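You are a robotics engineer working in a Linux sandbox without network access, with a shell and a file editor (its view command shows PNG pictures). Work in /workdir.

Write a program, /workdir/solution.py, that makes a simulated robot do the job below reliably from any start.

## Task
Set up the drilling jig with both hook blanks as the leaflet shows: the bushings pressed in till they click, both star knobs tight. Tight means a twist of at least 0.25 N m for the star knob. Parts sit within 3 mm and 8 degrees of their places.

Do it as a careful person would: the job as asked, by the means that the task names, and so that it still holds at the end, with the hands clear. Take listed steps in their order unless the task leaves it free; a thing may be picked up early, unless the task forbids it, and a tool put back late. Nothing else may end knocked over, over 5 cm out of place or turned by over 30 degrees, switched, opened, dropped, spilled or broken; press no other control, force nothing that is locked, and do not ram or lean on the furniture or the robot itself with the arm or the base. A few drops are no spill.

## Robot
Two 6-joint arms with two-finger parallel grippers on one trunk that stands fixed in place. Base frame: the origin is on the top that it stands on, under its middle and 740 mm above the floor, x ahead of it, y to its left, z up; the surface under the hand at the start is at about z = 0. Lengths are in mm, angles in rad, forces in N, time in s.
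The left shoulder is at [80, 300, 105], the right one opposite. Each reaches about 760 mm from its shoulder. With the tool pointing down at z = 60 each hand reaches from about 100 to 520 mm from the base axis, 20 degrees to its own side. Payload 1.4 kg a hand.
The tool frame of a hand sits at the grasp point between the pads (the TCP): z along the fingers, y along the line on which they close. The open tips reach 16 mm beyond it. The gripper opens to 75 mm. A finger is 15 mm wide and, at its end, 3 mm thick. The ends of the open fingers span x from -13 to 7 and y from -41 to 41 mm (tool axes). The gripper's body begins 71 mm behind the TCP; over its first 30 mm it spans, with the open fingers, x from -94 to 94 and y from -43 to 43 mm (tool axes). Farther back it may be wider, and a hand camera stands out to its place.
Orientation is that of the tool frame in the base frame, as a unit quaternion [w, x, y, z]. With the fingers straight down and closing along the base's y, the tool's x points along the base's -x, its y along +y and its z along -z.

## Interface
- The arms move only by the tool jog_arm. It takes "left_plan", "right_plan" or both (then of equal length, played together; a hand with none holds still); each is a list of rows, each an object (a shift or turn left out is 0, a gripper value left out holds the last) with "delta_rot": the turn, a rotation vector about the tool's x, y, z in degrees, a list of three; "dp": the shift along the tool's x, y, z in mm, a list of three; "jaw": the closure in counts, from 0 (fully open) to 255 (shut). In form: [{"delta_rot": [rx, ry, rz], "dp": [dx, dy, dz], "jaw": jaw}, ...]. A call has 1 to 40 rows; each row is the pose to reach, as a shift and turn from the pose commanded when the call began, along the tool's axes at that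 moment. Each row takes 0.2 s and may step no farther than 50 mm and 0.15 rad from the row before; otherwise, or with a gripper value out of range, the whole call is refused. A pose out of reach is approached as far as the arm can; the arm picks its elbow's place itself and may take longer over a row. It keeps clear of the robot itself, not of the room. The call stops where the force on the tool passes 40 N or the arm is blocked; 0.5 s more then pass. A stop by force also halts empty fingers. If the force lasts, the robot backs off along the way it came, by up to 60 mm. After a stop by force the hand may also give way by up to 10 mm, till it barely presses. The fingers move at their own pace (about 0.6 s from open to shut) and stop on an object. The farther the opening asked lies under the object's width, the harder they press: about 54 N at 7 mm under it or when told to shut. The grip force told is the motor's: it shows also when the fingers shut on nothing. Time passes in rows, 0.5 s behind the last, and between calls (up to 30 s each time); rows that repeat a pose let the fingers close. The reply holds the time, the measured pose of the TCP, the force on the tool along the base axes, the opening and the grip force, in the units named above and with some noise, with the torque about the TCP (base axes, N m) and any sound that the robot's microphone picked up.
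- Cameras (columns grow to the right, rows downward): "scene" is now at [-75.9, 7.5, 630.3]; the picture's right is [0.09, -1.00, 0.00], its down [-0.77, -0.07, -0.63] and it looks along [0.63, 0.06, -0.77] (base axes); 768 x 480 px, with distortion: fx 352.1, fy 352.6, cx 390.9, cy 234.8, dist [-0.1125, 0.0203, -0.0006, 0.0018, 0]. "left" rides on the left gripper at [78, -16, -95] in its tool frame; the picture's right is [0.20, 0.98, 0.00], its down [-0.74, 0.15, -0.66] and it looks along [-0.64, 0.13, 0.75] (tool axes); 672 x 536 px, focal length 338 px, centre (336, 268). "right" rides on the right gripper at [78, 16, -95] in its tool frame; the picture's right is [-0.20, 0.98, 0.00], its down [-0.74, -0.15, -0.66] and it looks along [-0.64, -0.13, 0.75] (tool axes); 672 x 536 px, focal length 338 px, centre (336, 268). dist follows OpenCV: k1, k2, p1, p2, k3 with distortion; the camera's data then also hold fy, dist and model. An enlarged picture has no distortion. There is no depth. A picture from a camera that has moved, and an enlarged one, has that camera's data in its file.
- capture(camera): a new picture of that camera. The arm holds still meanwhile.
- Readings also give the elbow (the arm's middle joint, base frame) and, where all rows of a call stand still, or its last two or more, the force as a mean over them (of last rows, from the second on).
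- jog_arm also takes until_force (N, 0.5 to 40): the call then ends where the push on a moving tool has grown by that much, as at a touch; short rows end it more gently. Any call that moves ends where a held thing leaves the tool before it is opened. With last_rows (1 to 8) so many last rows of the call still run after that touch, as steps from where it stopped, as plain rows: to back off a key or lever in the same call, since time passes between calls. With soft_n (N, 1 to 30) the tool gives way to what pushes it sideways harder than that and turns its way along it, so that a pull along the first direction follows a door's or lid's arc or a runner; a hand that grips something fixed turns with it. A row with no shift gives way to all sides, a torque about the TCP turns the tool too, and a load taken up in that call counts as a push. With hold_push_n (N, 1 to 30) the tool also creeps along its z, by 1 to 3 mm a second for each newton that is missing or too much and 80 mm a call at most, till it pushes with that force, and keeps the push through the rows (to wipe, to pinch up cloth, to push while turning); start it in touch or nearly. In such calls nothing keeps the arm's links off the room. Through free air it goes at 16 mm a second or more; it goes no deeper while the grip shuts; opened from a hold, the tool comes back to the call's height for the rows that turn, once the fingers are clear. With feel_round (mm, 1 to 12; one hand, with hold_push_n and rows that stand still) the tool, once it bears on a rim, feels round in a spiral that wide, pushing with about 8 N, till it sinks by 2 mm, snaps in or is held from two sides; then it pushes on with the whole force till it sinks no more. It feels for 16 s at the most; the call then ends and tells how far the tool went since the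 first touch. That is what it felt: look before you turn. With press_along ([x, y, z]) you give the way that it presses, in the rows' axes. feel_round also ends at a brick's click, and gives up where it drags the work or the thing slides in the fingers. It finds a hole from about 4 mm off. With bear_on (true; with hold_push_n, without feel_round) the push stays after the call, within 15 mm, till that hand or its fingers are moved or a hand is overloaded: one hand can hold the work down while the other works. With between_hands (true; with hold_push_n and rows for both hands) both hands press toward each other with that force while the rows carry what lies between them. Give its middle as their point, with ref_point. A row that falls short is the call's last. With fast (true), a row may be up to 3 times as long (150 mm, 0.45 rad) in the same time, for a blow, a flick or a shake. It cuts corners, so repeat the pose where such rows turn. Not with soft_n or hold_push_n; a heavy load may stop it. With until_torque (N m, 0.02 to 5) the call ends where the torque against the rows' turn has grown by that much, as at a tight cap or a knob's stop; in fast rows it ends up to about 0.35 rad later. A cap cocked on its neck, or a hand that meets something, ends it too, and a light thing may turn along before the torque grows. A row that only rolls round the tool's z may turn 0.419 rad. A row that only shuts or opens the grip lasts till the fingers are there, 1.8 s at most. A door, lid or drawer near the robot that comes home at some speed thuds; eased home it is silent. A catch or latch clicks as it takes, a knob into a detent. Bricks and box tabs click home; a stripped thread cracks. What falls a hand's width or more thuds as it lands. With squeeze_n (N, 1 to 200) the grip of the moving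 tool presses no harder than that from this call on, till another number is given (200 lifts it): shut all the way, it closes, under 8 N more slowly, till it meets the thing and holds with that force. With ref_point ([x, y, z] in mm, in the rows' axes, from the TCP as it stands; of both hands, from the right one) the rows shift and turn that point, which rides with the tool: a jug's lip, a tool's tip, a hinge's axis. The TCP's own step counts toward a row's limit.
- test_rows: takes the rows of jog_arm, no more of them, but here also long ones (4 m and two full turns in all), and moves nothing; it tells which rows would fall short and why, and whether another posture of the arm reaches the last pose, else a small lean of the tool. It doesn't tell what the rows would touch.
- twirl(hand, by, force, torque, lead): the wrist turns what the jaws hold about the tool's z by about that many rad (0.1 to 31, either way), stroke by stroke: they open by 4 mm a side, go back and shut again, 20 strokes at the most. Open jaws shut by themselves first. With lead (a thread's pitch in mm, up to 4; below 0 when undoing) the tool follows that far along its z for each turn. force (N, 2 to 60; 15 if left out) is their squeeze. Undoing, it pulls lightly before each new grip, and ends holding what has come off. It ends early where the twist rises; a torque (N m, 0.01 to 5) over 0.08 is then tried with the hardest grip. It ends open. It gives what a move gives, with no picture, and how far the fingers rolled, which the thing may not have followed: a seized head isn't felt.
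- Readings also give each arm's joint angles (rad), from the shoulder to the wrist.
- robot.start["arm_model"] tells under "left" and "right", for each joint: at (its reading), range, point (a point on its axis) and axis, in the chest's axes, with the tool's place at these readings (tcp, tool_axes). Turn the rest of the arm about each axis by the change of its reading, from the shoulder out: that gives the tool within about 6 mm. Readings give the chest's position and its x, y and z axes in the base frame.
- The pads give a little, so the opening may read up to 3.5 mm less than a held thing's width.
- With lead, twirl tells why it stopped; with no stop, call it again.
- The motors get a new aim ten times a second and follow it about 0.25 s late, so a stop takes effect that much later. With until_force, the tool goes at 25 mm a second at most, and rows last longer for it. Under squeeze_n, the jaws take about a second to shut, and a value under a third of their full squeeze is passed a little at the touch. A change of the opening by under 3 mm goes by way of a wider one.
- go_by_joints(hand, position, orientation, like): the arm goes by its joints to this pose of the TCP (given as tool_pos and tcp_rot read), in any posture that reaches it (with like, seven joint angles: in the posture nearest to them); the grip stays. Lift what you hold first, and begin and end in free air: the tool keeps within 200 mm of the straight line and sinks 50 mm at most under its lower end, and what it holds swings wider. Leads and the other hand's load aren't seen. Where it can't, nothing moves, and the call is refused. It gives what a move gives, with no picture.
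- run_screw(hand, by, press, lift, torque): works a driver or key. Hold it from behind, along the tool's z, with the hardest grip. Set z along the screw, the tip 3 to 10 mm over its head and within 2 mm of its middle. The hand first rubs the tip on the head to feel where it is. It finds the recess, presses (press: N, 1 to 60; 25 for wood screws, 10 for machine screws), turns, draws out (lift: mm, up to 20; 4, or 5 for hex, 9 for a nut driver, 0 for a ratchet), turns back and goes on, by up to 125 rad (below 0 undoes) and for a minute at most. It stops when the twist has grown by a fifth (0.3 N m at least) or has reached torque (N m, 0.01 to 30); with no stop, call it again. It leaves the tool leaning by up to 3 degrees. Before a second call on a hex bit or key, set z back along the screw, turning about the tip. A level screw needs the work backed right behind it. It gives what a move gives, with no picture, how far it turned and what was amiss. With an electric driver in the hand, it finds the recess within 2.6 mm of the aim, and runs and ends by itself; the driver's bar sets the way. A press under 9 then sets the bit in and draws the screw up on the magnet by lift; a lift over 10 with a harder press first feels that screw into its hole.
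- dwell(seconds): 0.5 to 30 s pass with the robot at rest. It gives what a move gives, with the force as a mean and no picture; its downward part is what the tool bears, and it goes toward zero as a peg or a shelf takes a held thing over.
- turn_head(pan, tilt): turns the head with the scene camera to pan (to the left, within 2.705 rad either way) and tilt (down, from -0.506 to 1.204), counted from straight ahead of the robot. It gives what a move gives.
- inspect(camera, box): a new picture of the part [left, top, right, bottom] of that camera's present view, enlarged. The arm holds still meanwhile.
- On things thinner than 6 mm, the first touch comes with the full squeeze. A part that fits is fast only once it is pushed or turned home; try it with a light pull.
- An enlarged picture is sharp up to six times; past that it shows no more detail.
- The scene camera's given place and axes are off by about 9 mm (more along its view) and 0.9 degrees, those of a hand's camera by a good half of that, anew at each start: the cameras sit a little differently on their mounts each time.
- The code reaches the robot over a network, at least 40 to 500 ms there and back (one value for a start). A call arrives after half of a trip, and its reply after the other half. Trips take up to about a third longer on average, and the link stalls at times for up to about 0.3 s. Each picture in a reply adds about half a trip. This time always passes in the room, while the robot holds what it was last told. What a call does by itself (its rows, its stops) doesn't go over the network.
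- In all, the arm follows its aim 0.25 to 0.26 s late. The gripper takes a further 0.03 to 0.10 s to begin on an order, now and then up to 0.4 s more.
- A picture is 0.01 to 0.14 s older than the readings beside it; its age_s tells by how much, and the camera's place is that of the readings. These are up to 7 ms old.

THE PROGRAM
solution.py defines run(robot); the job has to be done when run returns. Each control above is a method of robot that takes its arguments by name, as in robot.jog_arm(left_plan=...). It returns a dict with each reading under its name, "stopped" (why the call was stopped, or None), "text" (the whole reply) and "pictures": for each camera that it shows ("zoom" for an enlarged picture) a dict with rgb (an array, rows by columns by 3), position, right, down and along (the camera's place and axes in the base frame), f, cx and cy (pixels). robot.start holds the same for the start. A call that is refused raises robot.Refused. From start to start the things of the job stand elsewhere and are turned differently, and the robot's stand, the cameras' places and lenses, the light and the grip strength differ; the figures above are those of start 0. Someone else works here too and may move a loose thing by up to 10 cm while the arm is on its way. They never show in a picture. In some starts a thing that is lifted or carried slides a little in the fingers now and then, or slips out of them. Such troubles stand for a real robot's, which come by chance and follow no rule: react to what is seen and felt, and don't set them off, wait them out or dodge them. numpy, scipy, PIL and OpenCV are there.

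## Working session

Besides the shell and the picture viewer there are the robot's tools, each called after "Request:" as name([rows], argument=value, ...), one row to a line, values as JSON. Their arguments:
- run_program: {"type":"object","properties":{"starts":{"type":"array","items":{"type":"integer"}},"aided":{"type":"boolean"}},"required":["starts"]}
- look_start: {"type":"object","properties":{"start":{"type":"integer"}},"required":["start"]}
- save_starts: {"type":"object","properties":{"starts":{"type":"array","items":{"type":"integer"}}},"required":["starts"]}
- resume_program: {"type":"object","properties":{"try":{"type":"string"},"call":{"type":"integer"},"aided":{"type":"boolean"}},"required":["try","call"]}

Start 0 reads:
time: 0.0
left_tool_pos: [398.1, 296.7, 129.4]
left_tcp_rot: [0.002, -0.002, 1.0, -0.003]
left_wrist_force: [-0.4, -0.1, 0.2]
left_torque: [-0.01, 0.02, -0.02]
left_gripper_width: 74.9
left_grasp_force: 0.0
left_joint angles: [0.005, 0.431, 0.0, 1.281, 1.426, 1.566, 0.009]
left_elbow: [190.0, 299.2, 344.8]
right_tool_pos: [399.0, -297.1, 131.1]
right_tcp_rot: [0.003, 0.002, 1.0, 0.003]
right_wrist_force: [-0.8, -0.1, -0.4]
right_torque: [-0.02, 0.04, -0.03]
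right_gripper_width: 74.9
right_grasp_force: 0.1
right_joint angles: [0.003, 0.435, 0.0, 1.269, 1.433, 1.566, 0.009]
right_elbow: [191.0, -299.0, 345.0]
chest position: [0.1, -0.1, 105.1]
chest axes: [[1.0, 0.0, 0.0], [0.0, 1.0, 0.0], [0.0, 0.0, 1.0]]
head pan, tilt: [0.089, 0.885]
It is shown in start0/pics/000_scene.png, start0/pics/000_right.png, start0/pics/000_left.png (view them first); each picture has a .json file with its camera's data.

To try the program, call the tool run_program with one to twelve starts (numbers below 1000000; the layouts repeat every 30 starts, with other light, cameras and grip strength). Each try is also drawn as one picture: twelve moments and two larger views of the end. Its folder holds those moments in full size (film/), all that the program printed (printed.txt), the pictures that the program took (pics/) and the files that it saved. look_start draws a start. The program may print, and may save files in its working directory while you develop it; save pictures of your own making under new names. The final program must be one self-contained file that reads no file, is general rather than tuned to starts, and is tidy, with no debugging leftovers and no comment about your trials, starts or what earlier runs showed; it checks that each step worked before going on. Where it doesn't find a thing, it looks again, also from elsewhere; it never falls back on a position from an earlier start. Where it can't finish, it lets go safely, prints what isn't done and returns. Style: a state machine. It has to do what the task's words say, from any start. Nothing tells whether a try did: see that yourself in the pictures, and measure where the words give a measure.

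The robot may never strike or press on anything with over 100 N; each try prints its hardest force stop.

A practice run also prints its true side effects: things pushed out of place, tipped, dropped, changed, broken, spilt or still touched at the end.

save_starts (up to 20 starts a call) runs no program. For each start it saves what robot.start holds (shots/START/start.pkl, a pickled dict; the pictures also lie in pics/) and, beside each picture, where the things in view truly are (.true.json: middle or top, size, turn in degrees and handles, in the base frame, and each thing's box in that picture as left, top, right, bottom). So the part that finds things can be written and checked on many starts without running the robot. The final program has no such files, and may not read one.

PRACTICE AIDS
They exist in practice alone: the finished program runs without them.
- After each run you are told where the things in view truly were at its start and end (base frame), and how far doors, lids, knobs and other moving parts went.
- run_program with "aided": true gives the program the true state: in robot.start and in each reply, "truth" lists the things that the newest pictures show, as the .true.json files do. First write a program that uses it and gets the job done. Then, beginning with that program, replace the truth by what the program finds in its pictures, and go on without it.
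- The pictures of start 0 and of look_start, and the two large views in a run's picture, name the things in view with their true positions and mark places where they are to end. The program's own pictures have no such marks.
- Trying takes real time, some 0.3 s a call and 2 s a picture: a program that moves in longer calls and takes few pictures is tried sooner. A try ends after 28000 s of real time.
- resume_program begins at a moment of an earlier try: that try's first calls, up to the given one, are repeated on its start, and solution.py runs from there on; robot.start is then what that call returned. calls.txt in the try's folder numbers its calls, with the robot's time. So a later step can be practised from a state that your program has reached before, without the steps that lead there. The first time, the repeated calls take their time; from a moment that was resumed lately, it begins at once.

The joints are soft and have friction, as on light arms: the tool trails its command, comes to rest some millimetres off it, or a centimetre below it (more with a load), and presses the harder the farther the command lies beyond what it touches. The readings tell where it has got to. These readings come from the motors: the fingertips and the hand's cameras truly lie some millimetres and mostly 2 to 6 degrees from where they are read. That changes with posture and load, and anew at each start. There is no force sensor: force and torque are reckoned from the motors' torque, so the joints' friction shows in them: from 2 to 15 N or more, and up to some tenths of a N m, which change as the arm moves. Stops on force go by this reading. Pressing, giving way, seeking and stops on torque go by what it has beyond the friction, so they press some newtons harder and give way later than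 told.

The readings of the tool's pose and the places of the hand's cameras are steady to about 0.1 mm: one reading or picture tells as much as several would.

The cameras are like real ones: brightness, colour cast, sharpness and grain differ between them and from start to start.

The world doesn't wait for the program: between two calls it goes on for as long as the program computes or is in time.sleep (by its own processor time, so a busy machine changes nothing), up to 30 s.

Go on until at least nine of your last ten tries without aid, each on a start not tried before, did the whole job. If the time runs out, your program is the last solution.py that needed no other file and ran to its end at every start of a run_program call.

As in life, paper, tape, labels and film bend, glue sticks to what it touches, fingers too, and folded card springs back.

```bash
cd /workdir; ls -laR . | head -50; cat start0/pics/*.json; nproc; free -g; python3 -c "import cv2, scipy, numpy; print(cv2.__version__, scipy.__version__, numpy.__version__)"; python3 --version; pip list 2>/dev/null
```

```text
.:
total 16
drwxr-xr-x  4 agent agent 4096 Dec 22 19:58 .
drwxr-xr-x 22 root  root  4096 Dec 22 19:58 ..
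drwxr-xr-x  2 agent agent 4096 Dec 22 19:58 pics
drwxr-xr-x  3 agent agent 4096 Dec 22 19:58 start0

./pics:
total 8
drwxr-xr-x 2 agent agent 4096 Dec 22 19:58 .
drwxr-xr-x 4 agent agent 4096 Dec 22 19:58 ..

./start0:
total 12
drwxr-xr-x 3 agent agent 4096 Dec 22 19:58 .
drwxr-xr-x 4 agent agent 4096 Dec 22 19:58 ..
drwxr-xr-x 2 agent agent 4096 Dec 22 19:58 pics

./start0/pics:
total 1456
drwxr-xr-x 2 agent agent   4096 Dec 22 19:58 .
drwxr-xr-x 3 agent agent   4096 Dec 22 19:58 ..
-rw-r--r-- 1 agent agent    194 Jan  1  1970 000_left.json
-rw-r--r-- 1 agent agent 383623 Jan  1  1970 000_left.png
-rw-r--r-- 1 agent agent    196 Jan  1  1970 000_right.json
-rw-r--r-- 1 agent agent 511604 Jan  1  1970 000_right.png
-rw-r--r-- 1 agent agent    269 Jan  1  1970 000_scene.json
-rw-r--r-- 1 agent agent 570032 Jan  1  1970 000_scene.png
{"position": [320.7, 281.6, 224.5], "right": [-0.2063, 0.9785, -0.009], "down": [0.7345, 0.161, 0.6592], "along": [0.6464, 0.1294, -0.7519], "f": 337.6, "cx": 336.0, "cy": 268.0, "age_s": 0.026}{"position": [321.4, -282.5, 224.7], "right": [0.2069, 0.9784, 0.0046], "down": [0.734, -0.1583, 0.6605], "along": [0.6469, -0.1333, -0.7509], "f": 337.6, "cx": 336.0, "cy": 268.0, "age_s": 0.048}{"position": [-75.9, 7.5, 630.3], "right": [0.0895, -0.996, 0.0], "down": [-0.771, -0.0692, -0.633], "along": [0.6305, 0.0566, -0.7741], "f": 352.1, "cx": 390.9, "cy": 234.8, "fy": 352.6, "dist": [-0.1125, 0.0203, -0.0006, 0.0018, 0], "model": "radial", "age_s": 0.049}2
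               total        used        free      shared  buff/cache   available
Mem:               3           0           3           0           0           3
Swap:              0           0           0
4.12.0 1.16.1 2.3.5
Python 3.13.15
```

View /workdir/start0/pics/000_scene.png

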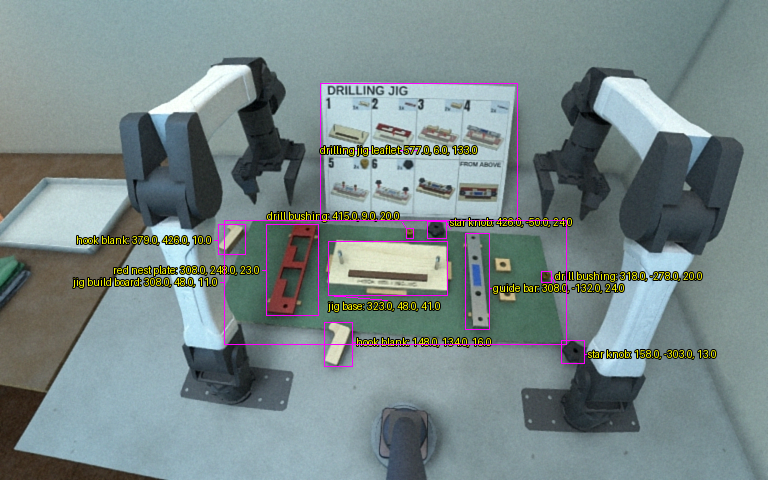

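View /workdir/start0/pics/000_right.png

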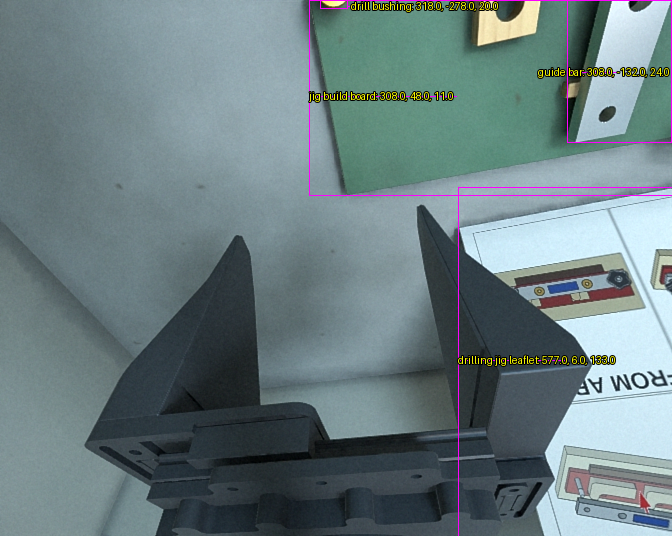

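View /workdir/start0/pics/000_left.png

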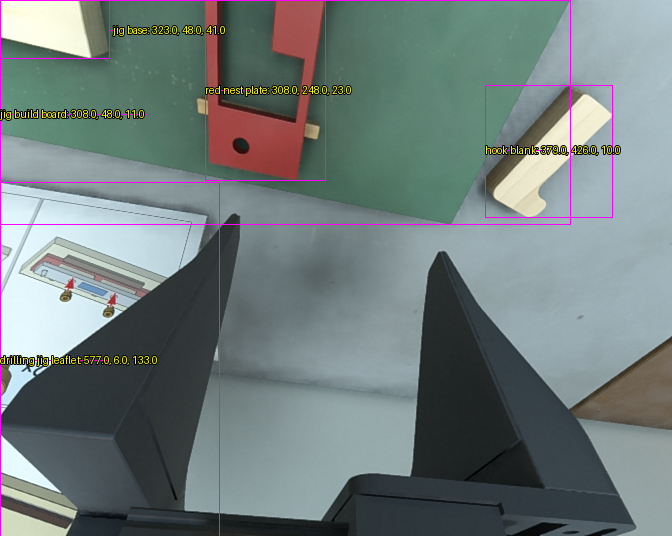

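```bash
cd /workdir; cat > solution.py <<'EOF'
import numpy as np, pickle
def run(robot):
    s = robot.start
    for k, v in s.items():
        if k != 'pictures':
            print(k, ':', v)
    for k, p in s['pictures'].items():
        print(k, {a: b for a, b in p.items() if a != 'rgb'})
    boxes = [[315,75,525,225],[320,95,420,160],[415,95,515,160],[320,155,420,220],[415,155,515,220],
             [215,200,400,360],[320,215,460,310],[440,210,600,370],[255,215,335,325],[450,220,530,335]]
    for b in boxes:
        r = robot.inspect(camera='scene', box=b)
        print(r['text'])
        for k, p in r['pictures'].items():
            print(k, p['rgb'].shape, {a: b for a, b in p.items() if a != 'rgb'})
    print(r.keys())
EOF
```

```text
(no output)
```

Request:
run_program(starts=[0], aided=true)

```text
start 0: the program ran to its end; ended at 3 s after 10 calls; force stops 0; side effects: none; picture: runs/001_start0/film.png
truly, at the start (base frame, mm): red nest plate middle [308.0, 248.0, 23.0], turned 0.0 degrees; guide bar middle [308.0, -132.0, 24.0], turned 0.0 degrees; hook blank middle [148.0, 134.0, 16.0], turned -14.0 degrees; hook blank middle [379.0, 426.0, 10.0], turned -16.0 degrees; drill bushing middle [318.0, -278.0, 20.0], turned 8.0 degrees; star knob middle [158.0, -303.0, 13.0], turned 145.0 degrees; drill bushing middle [415.0, 9.0, 20.0], turned -135.0 degrees; star knob middle [426.0, -50.0, 24.0], turned -115.0 degrees; jig base middle [323.0, 48.0, 41.0], turned -90.0 degrees; jig build board middle [308.0, 48.0, 11.0], turned -90.0 degrees; drilling jig leaflet middle [577.0, 6.0, 133.0], turned -88.0 degrees
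truly, at the end (base frame, mm): red nest plate middle [308.0, 248.0, 23.0], turned 0.0 degrees; guide bar middle [308.0, -132.0, 24.0], turned 0.0 degrees; hook blank middle [148.0, 134.0, 16.0], turned -14.0 degrees; hook blank middle [379.0, 426.0, 10.0], turned -16.0 degrees; drill bushing middle [318.0, -278.0, 20.0], turned 8.0 degrees; star knob middle [158.0, -303.0, 13.0], turned 145.0 degrees; drill bushing middle [415.0, 9.0, 20.0], turned -135.0 degrees; star knob middle [426.0, -50.0, 24.0], turned -115.0 degrees; jig base middle [323.0, 48.0, 41.0], turned -90.0 degrees; jig build board middle [308.0, 48.0, 11.0], turned -90.0 degrees; drilling jig leaflet middle [577.0, 6.0, 133.0], turned -88.0 degrees
 1012.6, 'age_s': 0.035}
6.98 times; it has an f, cx and cy of its own
zoom (480, 768, 3) {'position': array([-75.9,   7.5, 630.3]), 'right': array([ 0.0895, -0.996 ,  0.    ]), 'down': array([-0.771 , -0.0692, -0.633 ]), 'along': array([ 0.6305,  0.0566, -0.7741]), 'f': 2459.0, 'cx': -146.3, 'cy': 1004.3, 'age_s': 0.023}
7.30 times; it has an f, cx and cy of its own
zoom (480, 768, 3) {'position': array([-75.9,   7.5, 630.3]), 'right': array([ 0.0895, -0.996 ,  0.    ]), 'down': array([-0.771 , -0.0692, -0.633 ]), 'along': array([ 0.6305,  0.0566, -0.7741]), 'f': 2568.6, 'cx': 539.0, 'cy': 587.6, 'age_s': 0.024}
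7.23 times; it has an f, cx and cy of its own
zoom (480, 768, 3) {'position': array([-75.9,   7.5, 630.3]), 'right': array([ 0.0895, -0.996 ,  0.    ]), 'down': array([-0.771 , -0.0692, -0.633 ]), 'along': array([ 0.6305,  0.0566, -0.7741]), 'f': 2545.8, 'cx': -160.1, 'cy': 586.6, 'age_s': 0.035}
2.88 times; it has an f, cx and cy of its own
zoom (480, 768, 3) {'position': array([-75.9,   7.5, 630.3]), 'right': array([ 0.0895, -0.996 ,  0.    ]), 'down': array([-0.771 , -0.0692, -0.633 ]), 'along': array([ 0.6305,  0.0566, -0.7741]), 'f': 1013.3, 'cx': 636.1, 'cy': 102.9, 'age_s': 0.047}
5.01 times; it has an f, cx and cy of its own
zoom (480, 768, 3) {'position': array([-75.9,   7.5, 630.3]), 'right': array([ 0.0895, -0.996 ,  0.    ]), 'down': array([-0.771 , -0.0692, -0.633 ]), 'along': array([ 0.6305,  0.0566, -0.7741]), 'f': 1763.9, 'cx': 389.0, 'cy': 99.3, 'age_s': 0.048}
2.85 times; it has an f, cx and cy of its own
zoom (480, 768, 3) {'position': array([-75.9,   7.5, 630.3]), 'right': array([ 0.0895, -0.996 ,  0.    ]), 'down': array([-0.771 , -0.0692, -0.633 ]), 'along': array([ 0.6305,  0.0566, -0.7741]), 'f': 1002.7, 'cx': -0.5, 'cy': 72.9, 'age_s': 0.026}
4.26 times; it has an f, cx and cy of its own
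zoom (480, 768, 3) {'position': array([-75.9,   7.5, 630.3]), 'right': array([ 0.0895, -0.996 ,  0.    ]), 'down': array([-0.771 , -0.0692, -0.633 ]), 'along': array([ 0.6305,  0.0566, -0.7741]), 'f': 1500.6, 'cx': 801.2, 'cy': 85.7, 'age_s': 0.038}
4.08 times; it has an f, cx and cy of its own
zoom (480, 768, 3) {'position': array([-75.9,   7.5, 630.3]), 'right': array([ 0.0895, -0.996 ,  0.    ]), 'down': array([-0.771 , -0.0692, -0.633 ]), 'along': array([ 0.6305,  0.0566, -0.7741]), 'f': 1435.8, 'cx': -27.5, 'cy': 60.9, 'age_s': 0.036}
dict_keys(['stopped', 'text', '4.08 times; it has an f, cx and cy of its own', 'truth', 'pictures'])
```

```bash
cd /workdir; ls -R runs/001_start0; cat runs/001_start0/printed.txt | head -60; cat runs/001_start0/calls.txt
```

```text
runs/001_start0:
calls.txt
film
film.png
pics
printed.txt
solution.py

runs/001_start0/film:
00_0s.png
01_0s.png
02_0s.png
03_0s.png
04_0s.png
05_0s.png
06_3s.png
07_3s.png
08_3s.png
09_3s.png
10_3s.png
11_3s.png

runs/001_start0/pics:
000_left.json
000_left.png
000_right.json
000_right.png
000_scene.json
000_scene.png
001_zoom.json
001_zoom.png
002_zoom.json
002_zoom.png
003_zoom.json
003_zoom.png
004_zoom.json
004_zoom.png
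005_zoom.json
005_zoom.png
006_zoom.json
006_zoom.png
007_zoom.json
007_zoom.png
008_zoom.json
008_zoom.png
009_zoom.json
009_zoom.png
010_zoom.json
010_zoom.png
stopped : None
text : time: 0.0
left_tool_pos: [398.1, 296.7, 129.4]
left_tcp_rot: [0.002, -0.002, 1.0, -0.003]
left_wrist_force: [-0.4, -0.1, 0.2]
left_torque: [-0.01, 0.02, -0.02]
left_gripper_width: 74.9
left_grasp_force: 0.0
left_joint angles: [0.005, 0.431, 0.0, 1.281, 1.426, 1.566, 0.009]
left_elbow: [190.0, 299.2, 344.8]
right_tool_pos: [399.0, -297.1, 131.1]
right_tcp_rot: [0.003, 0.002, 1.0, 0.003]
right_wrist_force: [-0.8, -0.1, -0.4]
right_torque: [-0.02, 0.04, -0.03]
right_gripper_width: 74.9
right_grasp_force: 0.1
right_joint angles: [0.003, 0.435, 0.0, 1.269, 1.433, 1.566, 0.009]
right_elbow: [191.0, -299.0, 345.0]
chest position: [0.1, -0.1, 105.1]
chest axes: [[1.0, 0.0, 0.0], [0.0, 1.0, 0.0], [0.0, 0.0, 1.0]]
head pan, tilt: [0.089, 0.885]
time : 0.0
left_tool_pos : [398.1, 296.7, 129.4]
left_tcp_rot : [0.002, -0.002, 1.0, -0.003]
left_wrist_force : [-0.4, -0.1, 0.2]
left_torque : [-0.01, 0.02, -0.02]
left_gripper_width : 74.9
left_grasp_force : 0.0
left_joint angles : [0.005, 0.431, 0.0, 1.281, 1.426, 1.566, 0.009]
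left_elbow : [190.0, 299.2, 344.8]
right_tool_pos : [399.0, -297.1, 131.1]
right_tcp_rot : [0.003, 0.002, 1.0, 0.003]
right_wrist_force : [-0.8, -0.1, -0.4]
right_torque : [-0.02, 0.04, -0.03]
right_gripper_width : 74.9
right_grasp_force : 0.1
right_joint angles : [0.003, 0.435, 0.0, 1.269, 1.433, 1.566, 0.009]
right_elbow : [191.0, -299.0, 345.0]
chest position : [0.1, -0.1, 105.1]
chest axes : [[1.0, 0.0, 0.0], [0.0, 1.0, 0.0], [0.0, 0.0, 1.0]]
head pan, tilt : [0.089, 0.885]
truth : [{'name': 'red nest plate', 'centre': [308.0, 248.0, 23.0], 'size': [224.0, 52.0, 8.0], 'yaw': 0.0, 'tilt': 0, 'foot_top_z': [19.0, 27.0]}, {'name': 'guide bar', 'centre': [308.0, -132.0, 24.0], 'size': [224.0, 28.0, 10.0], 'yaw': 0.0, 'tilt': 0, 'foot_top_z': [19.0, 29.0]}, {'name': 'hook blank', 'centre': [148.0, 134.0, 16.0], 'size': [70.0, 40.0, 19.0], 'yaw': -14.0, 'tilt': 10, 'foot_top_z': [0.0, 31.0]}, {'name': 'hook blank', 'centre': [379.0, 426.0, 10.0], 'size': [70.0, 40.0, 19.0], 'yaw': -16.0, 'tilt': 0, 'foot_top_z': [0.0, 19.0]}, {'name': 'drill bushing', 'centre': [318.0, -278.0, 20.0], 'size': [18.0, 18.0, 18.0], 'yaw': 8.0, 'tilt': 0, 'foot_top_z': [11.0, 29.0]}, {'name': 'star knob', 'centre': [158.0, -303.0, 13.0], 'size': [39.0, 39.0, 25.0], 'yaw': 145.0, 'tilt': 0, 'foot_top_z': [0.0, 25.0]}, {'name': 'drill bushing', 'centre': [415.0, 9.0, 20.0], 'size': [18.0, 18.0, 18.0], 'yaw': -135.0, 'tilt': 0, 'foot_top_z': [11.0, 29.0]}, {'name': 'star knob', 'centre': [426.0, -50.0, 24.0], 'size': [39.0, 39.0, 25.0], 'yaw': -115.0, 'tilt': 0, 'foot_top_z': [11.0, 36.0]}, {'name': 'jig base', 'centre': [323.0, 48.0, 41.0], 'size': [240.0, 110.0, 59.0], 'yaw': -90.0, 'tilt': 0, 'foot_top_z': [11.0, 70.0]}, {'name': 'jig build board', 'centre': [308.0, 48.0, 11.0], 'size': [680.0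, 260.0, 22.0], 'yaw': -90.0, 'tilt': 0, 'foot_top_z': [0.0, 22.0]}, {'name': 'drilling jig leaflet', 'centre': [577.0, 6.0, 133.0], 'size': [420.0, 193.0, 265.0], 'yaw': -88.0, 'tilt': 0, 'foot_top_z': [0.0, 265.0]}]
arm_model : {'left': {'at': [0.00559, 0.43092, 0.0, 1.2809, 1.42541, 1.56504, 0.00873], 'range': [[-2.58309, 3.01942], [-1.53589, 2.05949], [0.0, 0.0], [0.03491, 3.05433], [-1.53589, 1.53589], [0.03491, 3.10669], [-2.05949, 2.05949]], 'point': [[60.0, 300.0, -40.9], [80.0, 299.9, 0.0], [80.0, 299.9, 0.0], [190.3, 299.2, 239.9], [441.3, 297.8, 264.9], [481.1, 297.6, 191.0], [441.8, 297.7, 155.6]], 'axis': [[0.0, 0.0, -1.0], [0.0056, 1.0, 0.0], [0.0, 0.0, 0.0], [0.0056, 1.0, 0.0], [0.0056, 1.0, 0.0], [1.0, -0.0056, 0.0044], [-0.0044, 0.0058, 1.0]], 'slides': [False, False, False, False, False, False, False], 'tcp': [398.3, 296.8, 24.4], 'tool_axes': [[-1.0, -0.0031, -0.0043], [-0.0031, 1.0, -0.0058], [0.0044, -0.0058, -1.0]]}, 'right': {'at': [0.00419, 0.43406, 0.0, 1.2692, 1.43326, 1.56504, 0.00908], 'range': [[-2.58309, 3.01942], [-1.53589, 2.05949], [0.0, 0.0], [0.03491, 3.05433], [-1.53589, 1.53589], [0.03491, 3.10669], [-2.05949, 2.05949]], 'point': [[60.0, -300.0, -40.9], [80.0, -299.9, 0.0], [80.0, -299.9, 0.0], [191.0, -299.4, 239.6], [441.8, -298.4, 266.7], [481.7, -298.2, 192.9], [442.4, -298.2, 157.4]], 'axis': [[0.0, 0.0, 1.0], [-0.0042, 1.0, 0.0], [0.0, 0.0, 0.0], [-0.0042, 1.0, 0.0], [-0.0042, 1.0, 0.0], [-1.0, -0.0042, -0.005], [0.005, 0.0058, -1.0]], 'slides': [False, False, False, False, False, False, False], 'tcp': [399.0, -297.2, 26.1], 'tool_axes': [[-1.0, 0.0048, -0.0049], [0.0048, 1.0, 0.0058], [0.005, 0.0058, -1.0]]}}
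scene {'position': array([-75.9,   7.5, 630.3]), 'right': array([ 0.0895, -0.996 ,  0.    ]), 'down': array([-0.771 , -0.0692, -0.633 ]), 'along': array([ 0.6305,  0.0566, -0.7741]), 'f': 352.1, 'cx': 390.9, 'cy': 234.8, 'fy': 352.6, 'dist': array([-0.1125,  0.0203, -0.0006,  0.0018,  0.    ]), 'model': 'radial', 'age_s': 0.049}
right {'position': array([ 321.4, -282.5,  224.7]), 'right': array([0.2069, 0.9784, 0.0046]), 'down': array([ 0.734 , -0.1583,  0.6605]), 'along': array([ 0.6469, -0.1333, -0.7509]), 'f': 337.6, 'cx': 336.0, 'cy': 268.0, 'age_s': 0.048}
left {'position': array([320.7, 281.6, 224.5]), 'right': array([-0.2063,  0.9785, -0.009 ]), 'down': array([0.7345, 0.161 , 0.6592]), 'along': array([ 0.6464,  0.1294, -0.7519]), 'f': 337.6, 'cx': 336.0, 'cy': 268.0, 'age_s': 0.026}
3.08 times; it has an f, cx and cy of its own
zoom (480, 768, 3) {'position': array([-75.9,   7.5, 630.3]), 'right': array([ 0.0895, -0.996 ,  0.    ]), 'down': array([-0.771 , -0.0692, -0.633 ]), 'along': array([ 0.6305,  0.0566, -0.7741]), 'f': 1083.8, 'cx': 290.3, 'cy': 510.0, 'age_s': 0.033}
7.09 times; it has an f, cx and cy of its own
zoom (480, 768, 3) {'position': array([-75.9,   7.5, 630.3]), 'right': array([ 0.0895, -0.996 ,  0.    ]), 'down': array([-0.771 , -0.0692, -0.633 ]), 'along': array([ 0.6305,  0.0566, -0.7741]), 'f': 2498.0, 'cx': 536.9, 'cy': 1012.6, 'age_s': 0.035}
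6.98 times; it has an f, cx and cy of its own
zoom (480, 768, 3) {'position': array([-75.9,   7.5, 630.3]), 'right': array([ 0.0895, -0.996 ,  0.    ]), 'down': array([-0.771 , -0.0692, -0.633 ]), 'along': array([ 0.6305,  0.0566, -0.7741]), 'f': 2459.0, 'cx': -146.3, 'cy': 1004.3, 'age_s': 0.023}
7.30 times; it has an f, cx and cy of its own
zoom (480, 768, 3) {'position': array([-75.9,   7.5, 630.3]), 'right': array([ 0.0895, -0.996 ,  0.    ]), 'down': array([-0.771 , -0.0692, -0.633 ]), 'along': array([ 0.6305,  0.0566, -0.7741]), 'f': 2568.6, 'cx': 539.0, 'cy': 587.6, 'age_s': 0.024}
7.23 times; it has an f, cx and cy of its own
zoom (480, 768, 3) {'position': array([-75.9,   7.5, 630.3]), 'right': array([ 0.0895, -0.996 ,  0.    ]), 'down': array([-0.771 , -0.0692, -0.633 ]), 'along': array([ 0.6305,  0.0566, -0.7741]), 'f': 2545.8, 'cx': -160.1, 'cy': 586.6, 'age_s': 0.035}
2.88 times; it has an f, cx and cy of its own
zoom (480, 768, 3) {'position': array([-75.9,   7.5, 630.3]), 'right': array([ 0.0895, -0.996 ,  0.    ]), 'down': array([-0.771 , -0.0692, -0.633 ]), 'along': array([ 0.6305,  0.0566, -0.7741]), 'f': 1013.3, 'cx': 636.1, 'cy': 102.9, 'age_s': 0.047}
5.01 times; it has an f, cx and cy of its own
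zoom (480, 768, 3) {'position': array([-75.9,   7.5, 630.3]), 'right': array([ 0.0895, -0.996 ,  0.    ]), 'down': array([-0.771 , -0.0692, -0.633 ]), 'along': array([ 0.6305,  0.0566, -0.7741]), 'f': 1763.9, 'cx': 389.0, 'cy': 99.3, 'age_s': 0.048}
1 0.1 s inspect
2 0.5 s inspect
3 0.8 s inspect
4 1.1 s inspect
5 1.4 s inspect
6 1.7 s inspect
7 2.0 s inspect
8 2.3 s inspect
9 2.6 s inspect
10 2.9 s inspect
```

View /workdir/runs/001_start0/pics/001_zoom.png

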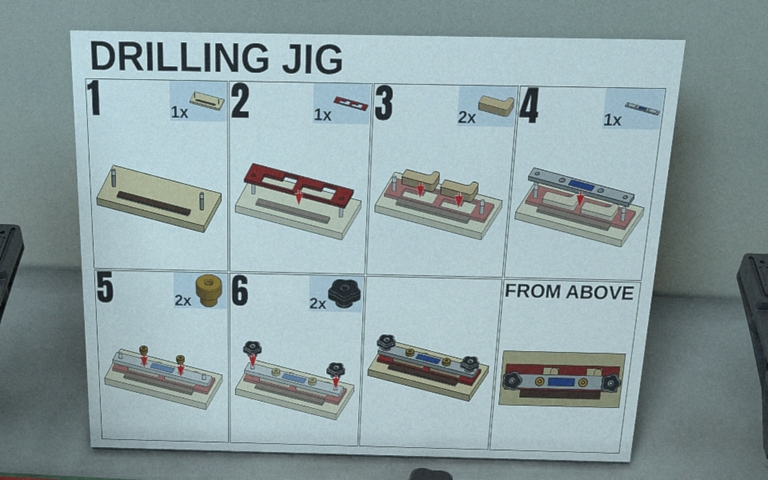

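View /workdir/runs/001_start0/pics/002_zoom.png

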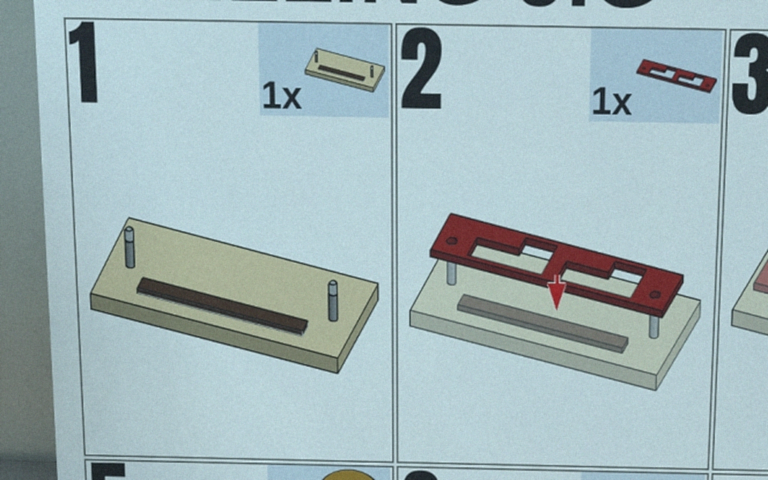

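View /workdir/runs/001_start0/pics/003_zoom.png

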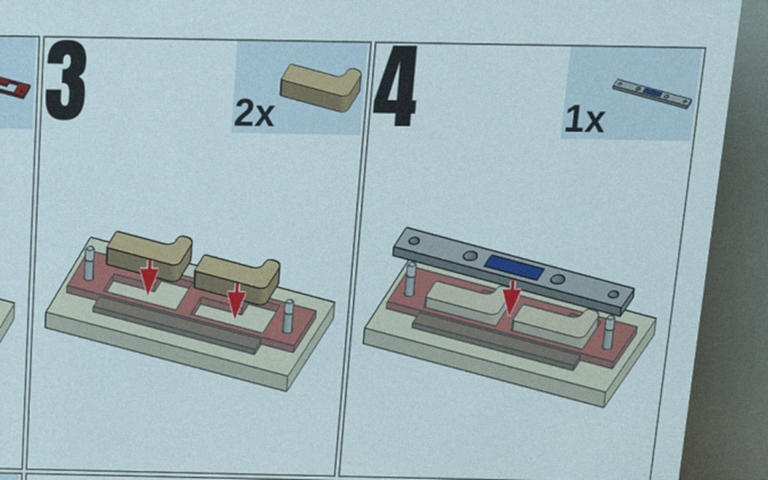

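View /workdir/runs/001_start0/pics/004_zoom.png

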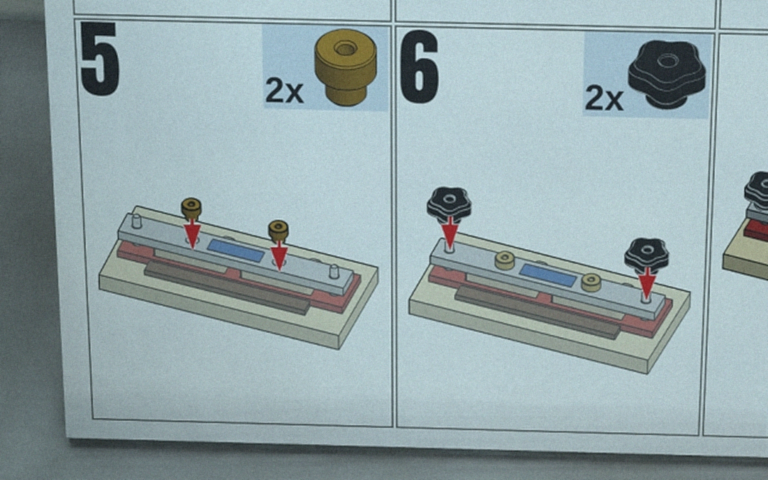

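View /workdir/runs/001_start0/pics/005_zoom.png

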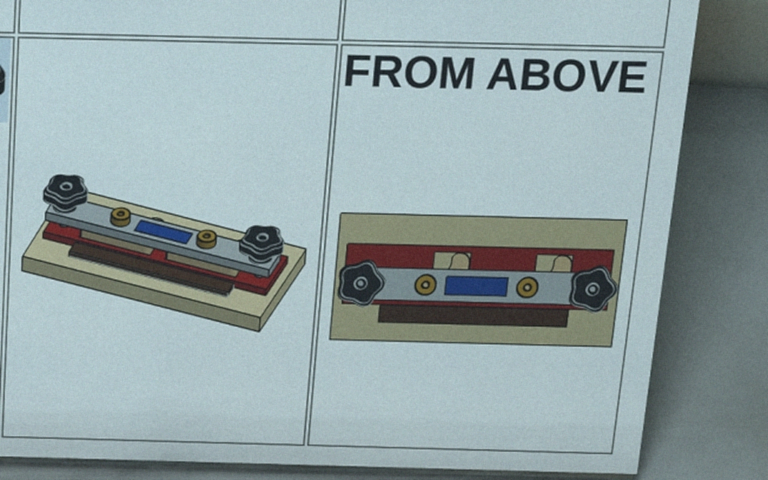

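View /workdir/runs/001_start0/pics/006_zoom.png

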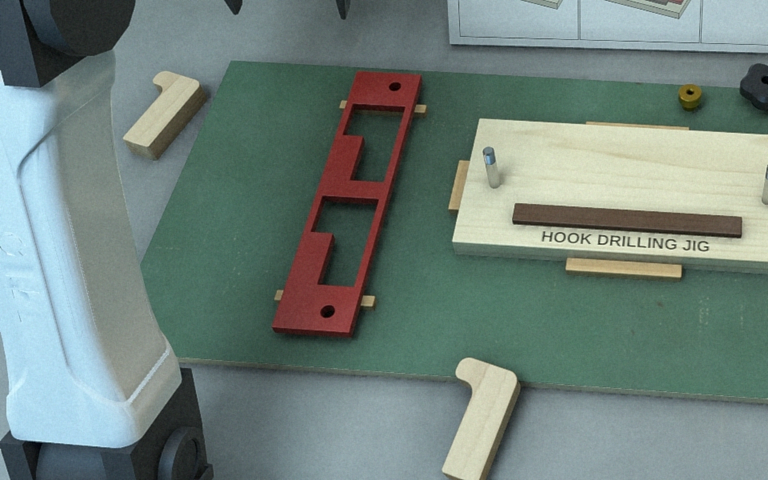

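View /workdir/runs/001_start0/pics/007_zoom.png

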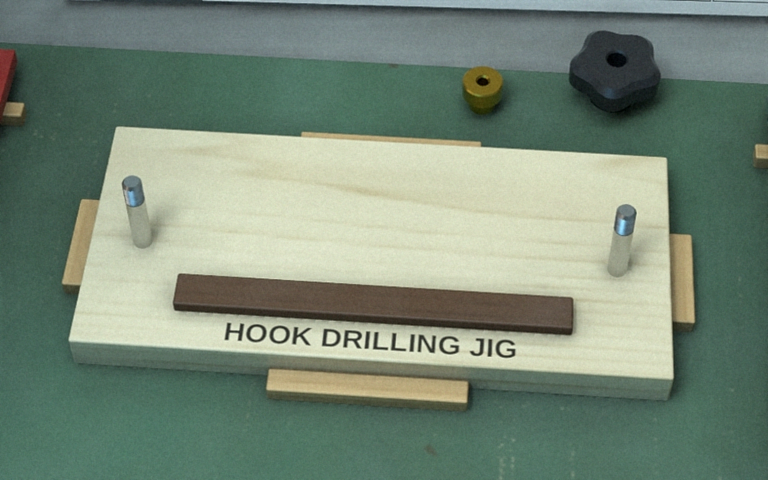

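View /workdir/runs/001_start0/pics/008_zoom.png

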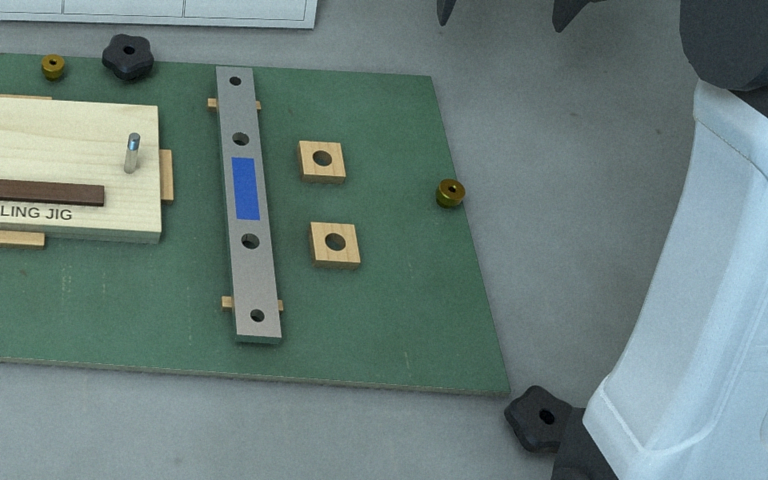

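Request:
save_starts(starts=[0,1,2,3,4,5,6,7,8,9,10,11,12,13,14,15,16,17,18,19])

```text
shots/0: start.pkl, pics/000_scene.true.json, pics/000_right.true.json, pics/000_left.true.json
shots/1: start.pkl, pics/000_scene.true.json, pics/000_right.true.json, pics/000_left.true.json
shots/2: start.pkl, pics/000_scene.true.json, pics/000_right.true.json, pics/000_left.true.json
shots/3: start.pkl, pics/000_scene.true.json, pics/000_right.true.json, pics/000_left.true.json
shots/4: start.pkl, pics/000_scene.true.json, pics/000_right.true.json, pics/000_left.true.json
shots/5: start.pkl, pics/000_scene.true.json, pics/000_right.true.json, pics/000_left.true.json
shots/6: start.pkl, pics/000_scene.true.json, pics/000_right.true.json, pics/000_left.true.json
shots/7: start.pkl, pics/000_scene.true.json, pics/000_right.true.json, pics/000_left.true.json
shots/8: start.pkl, pics/000_scene.true.json, pics/000_right.true.json, pics/000_left.true.json
shots/9: start.pkl, pics/000_scene.true.json, pics/000_right.true.json, pics/000_left.true.json
shots/10: start.pkl, pics/000_scene.true.json, pics/000_right.true.json, pics/000_left.true.json
shots/11: start.pkl, pics/000_scene.true.json, pics/000_right.true.json, pics/000_left.true.json
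shots/12: start.pkl, pics/000_scene.true.json, pics/000_right.true.json, pics/000_left.true.json
shots/13: start.pkl, pics/000_scene.true.json, pics/000_right.true.json, pics/000_left.true.json
shots/14: start.pkl, pics/000_scene.true.json, pics/000_right.true.json, pics/000_left.true.json
shots/15: start.pkl, pics/000_scene.true.json, pics/000_right.true.json, pics/000_left.true.json
shots/16: start.pkl, pics/000_scene.true.json, pics/000_right.true.json, pics/000_left.true.json
shots/17: start.pkl, pics/000_scene.true.json, pics/000_right.true.json, pics/000_left.true.json
shots/18: start.pkl, pics/000_scene.true.json, pics/000_right.true.json, pics/000_left.true.json
shots/19: start.pkl, pics/000_scene.true.json, pics/000_right.true.json, pics/000_left.true.json
```

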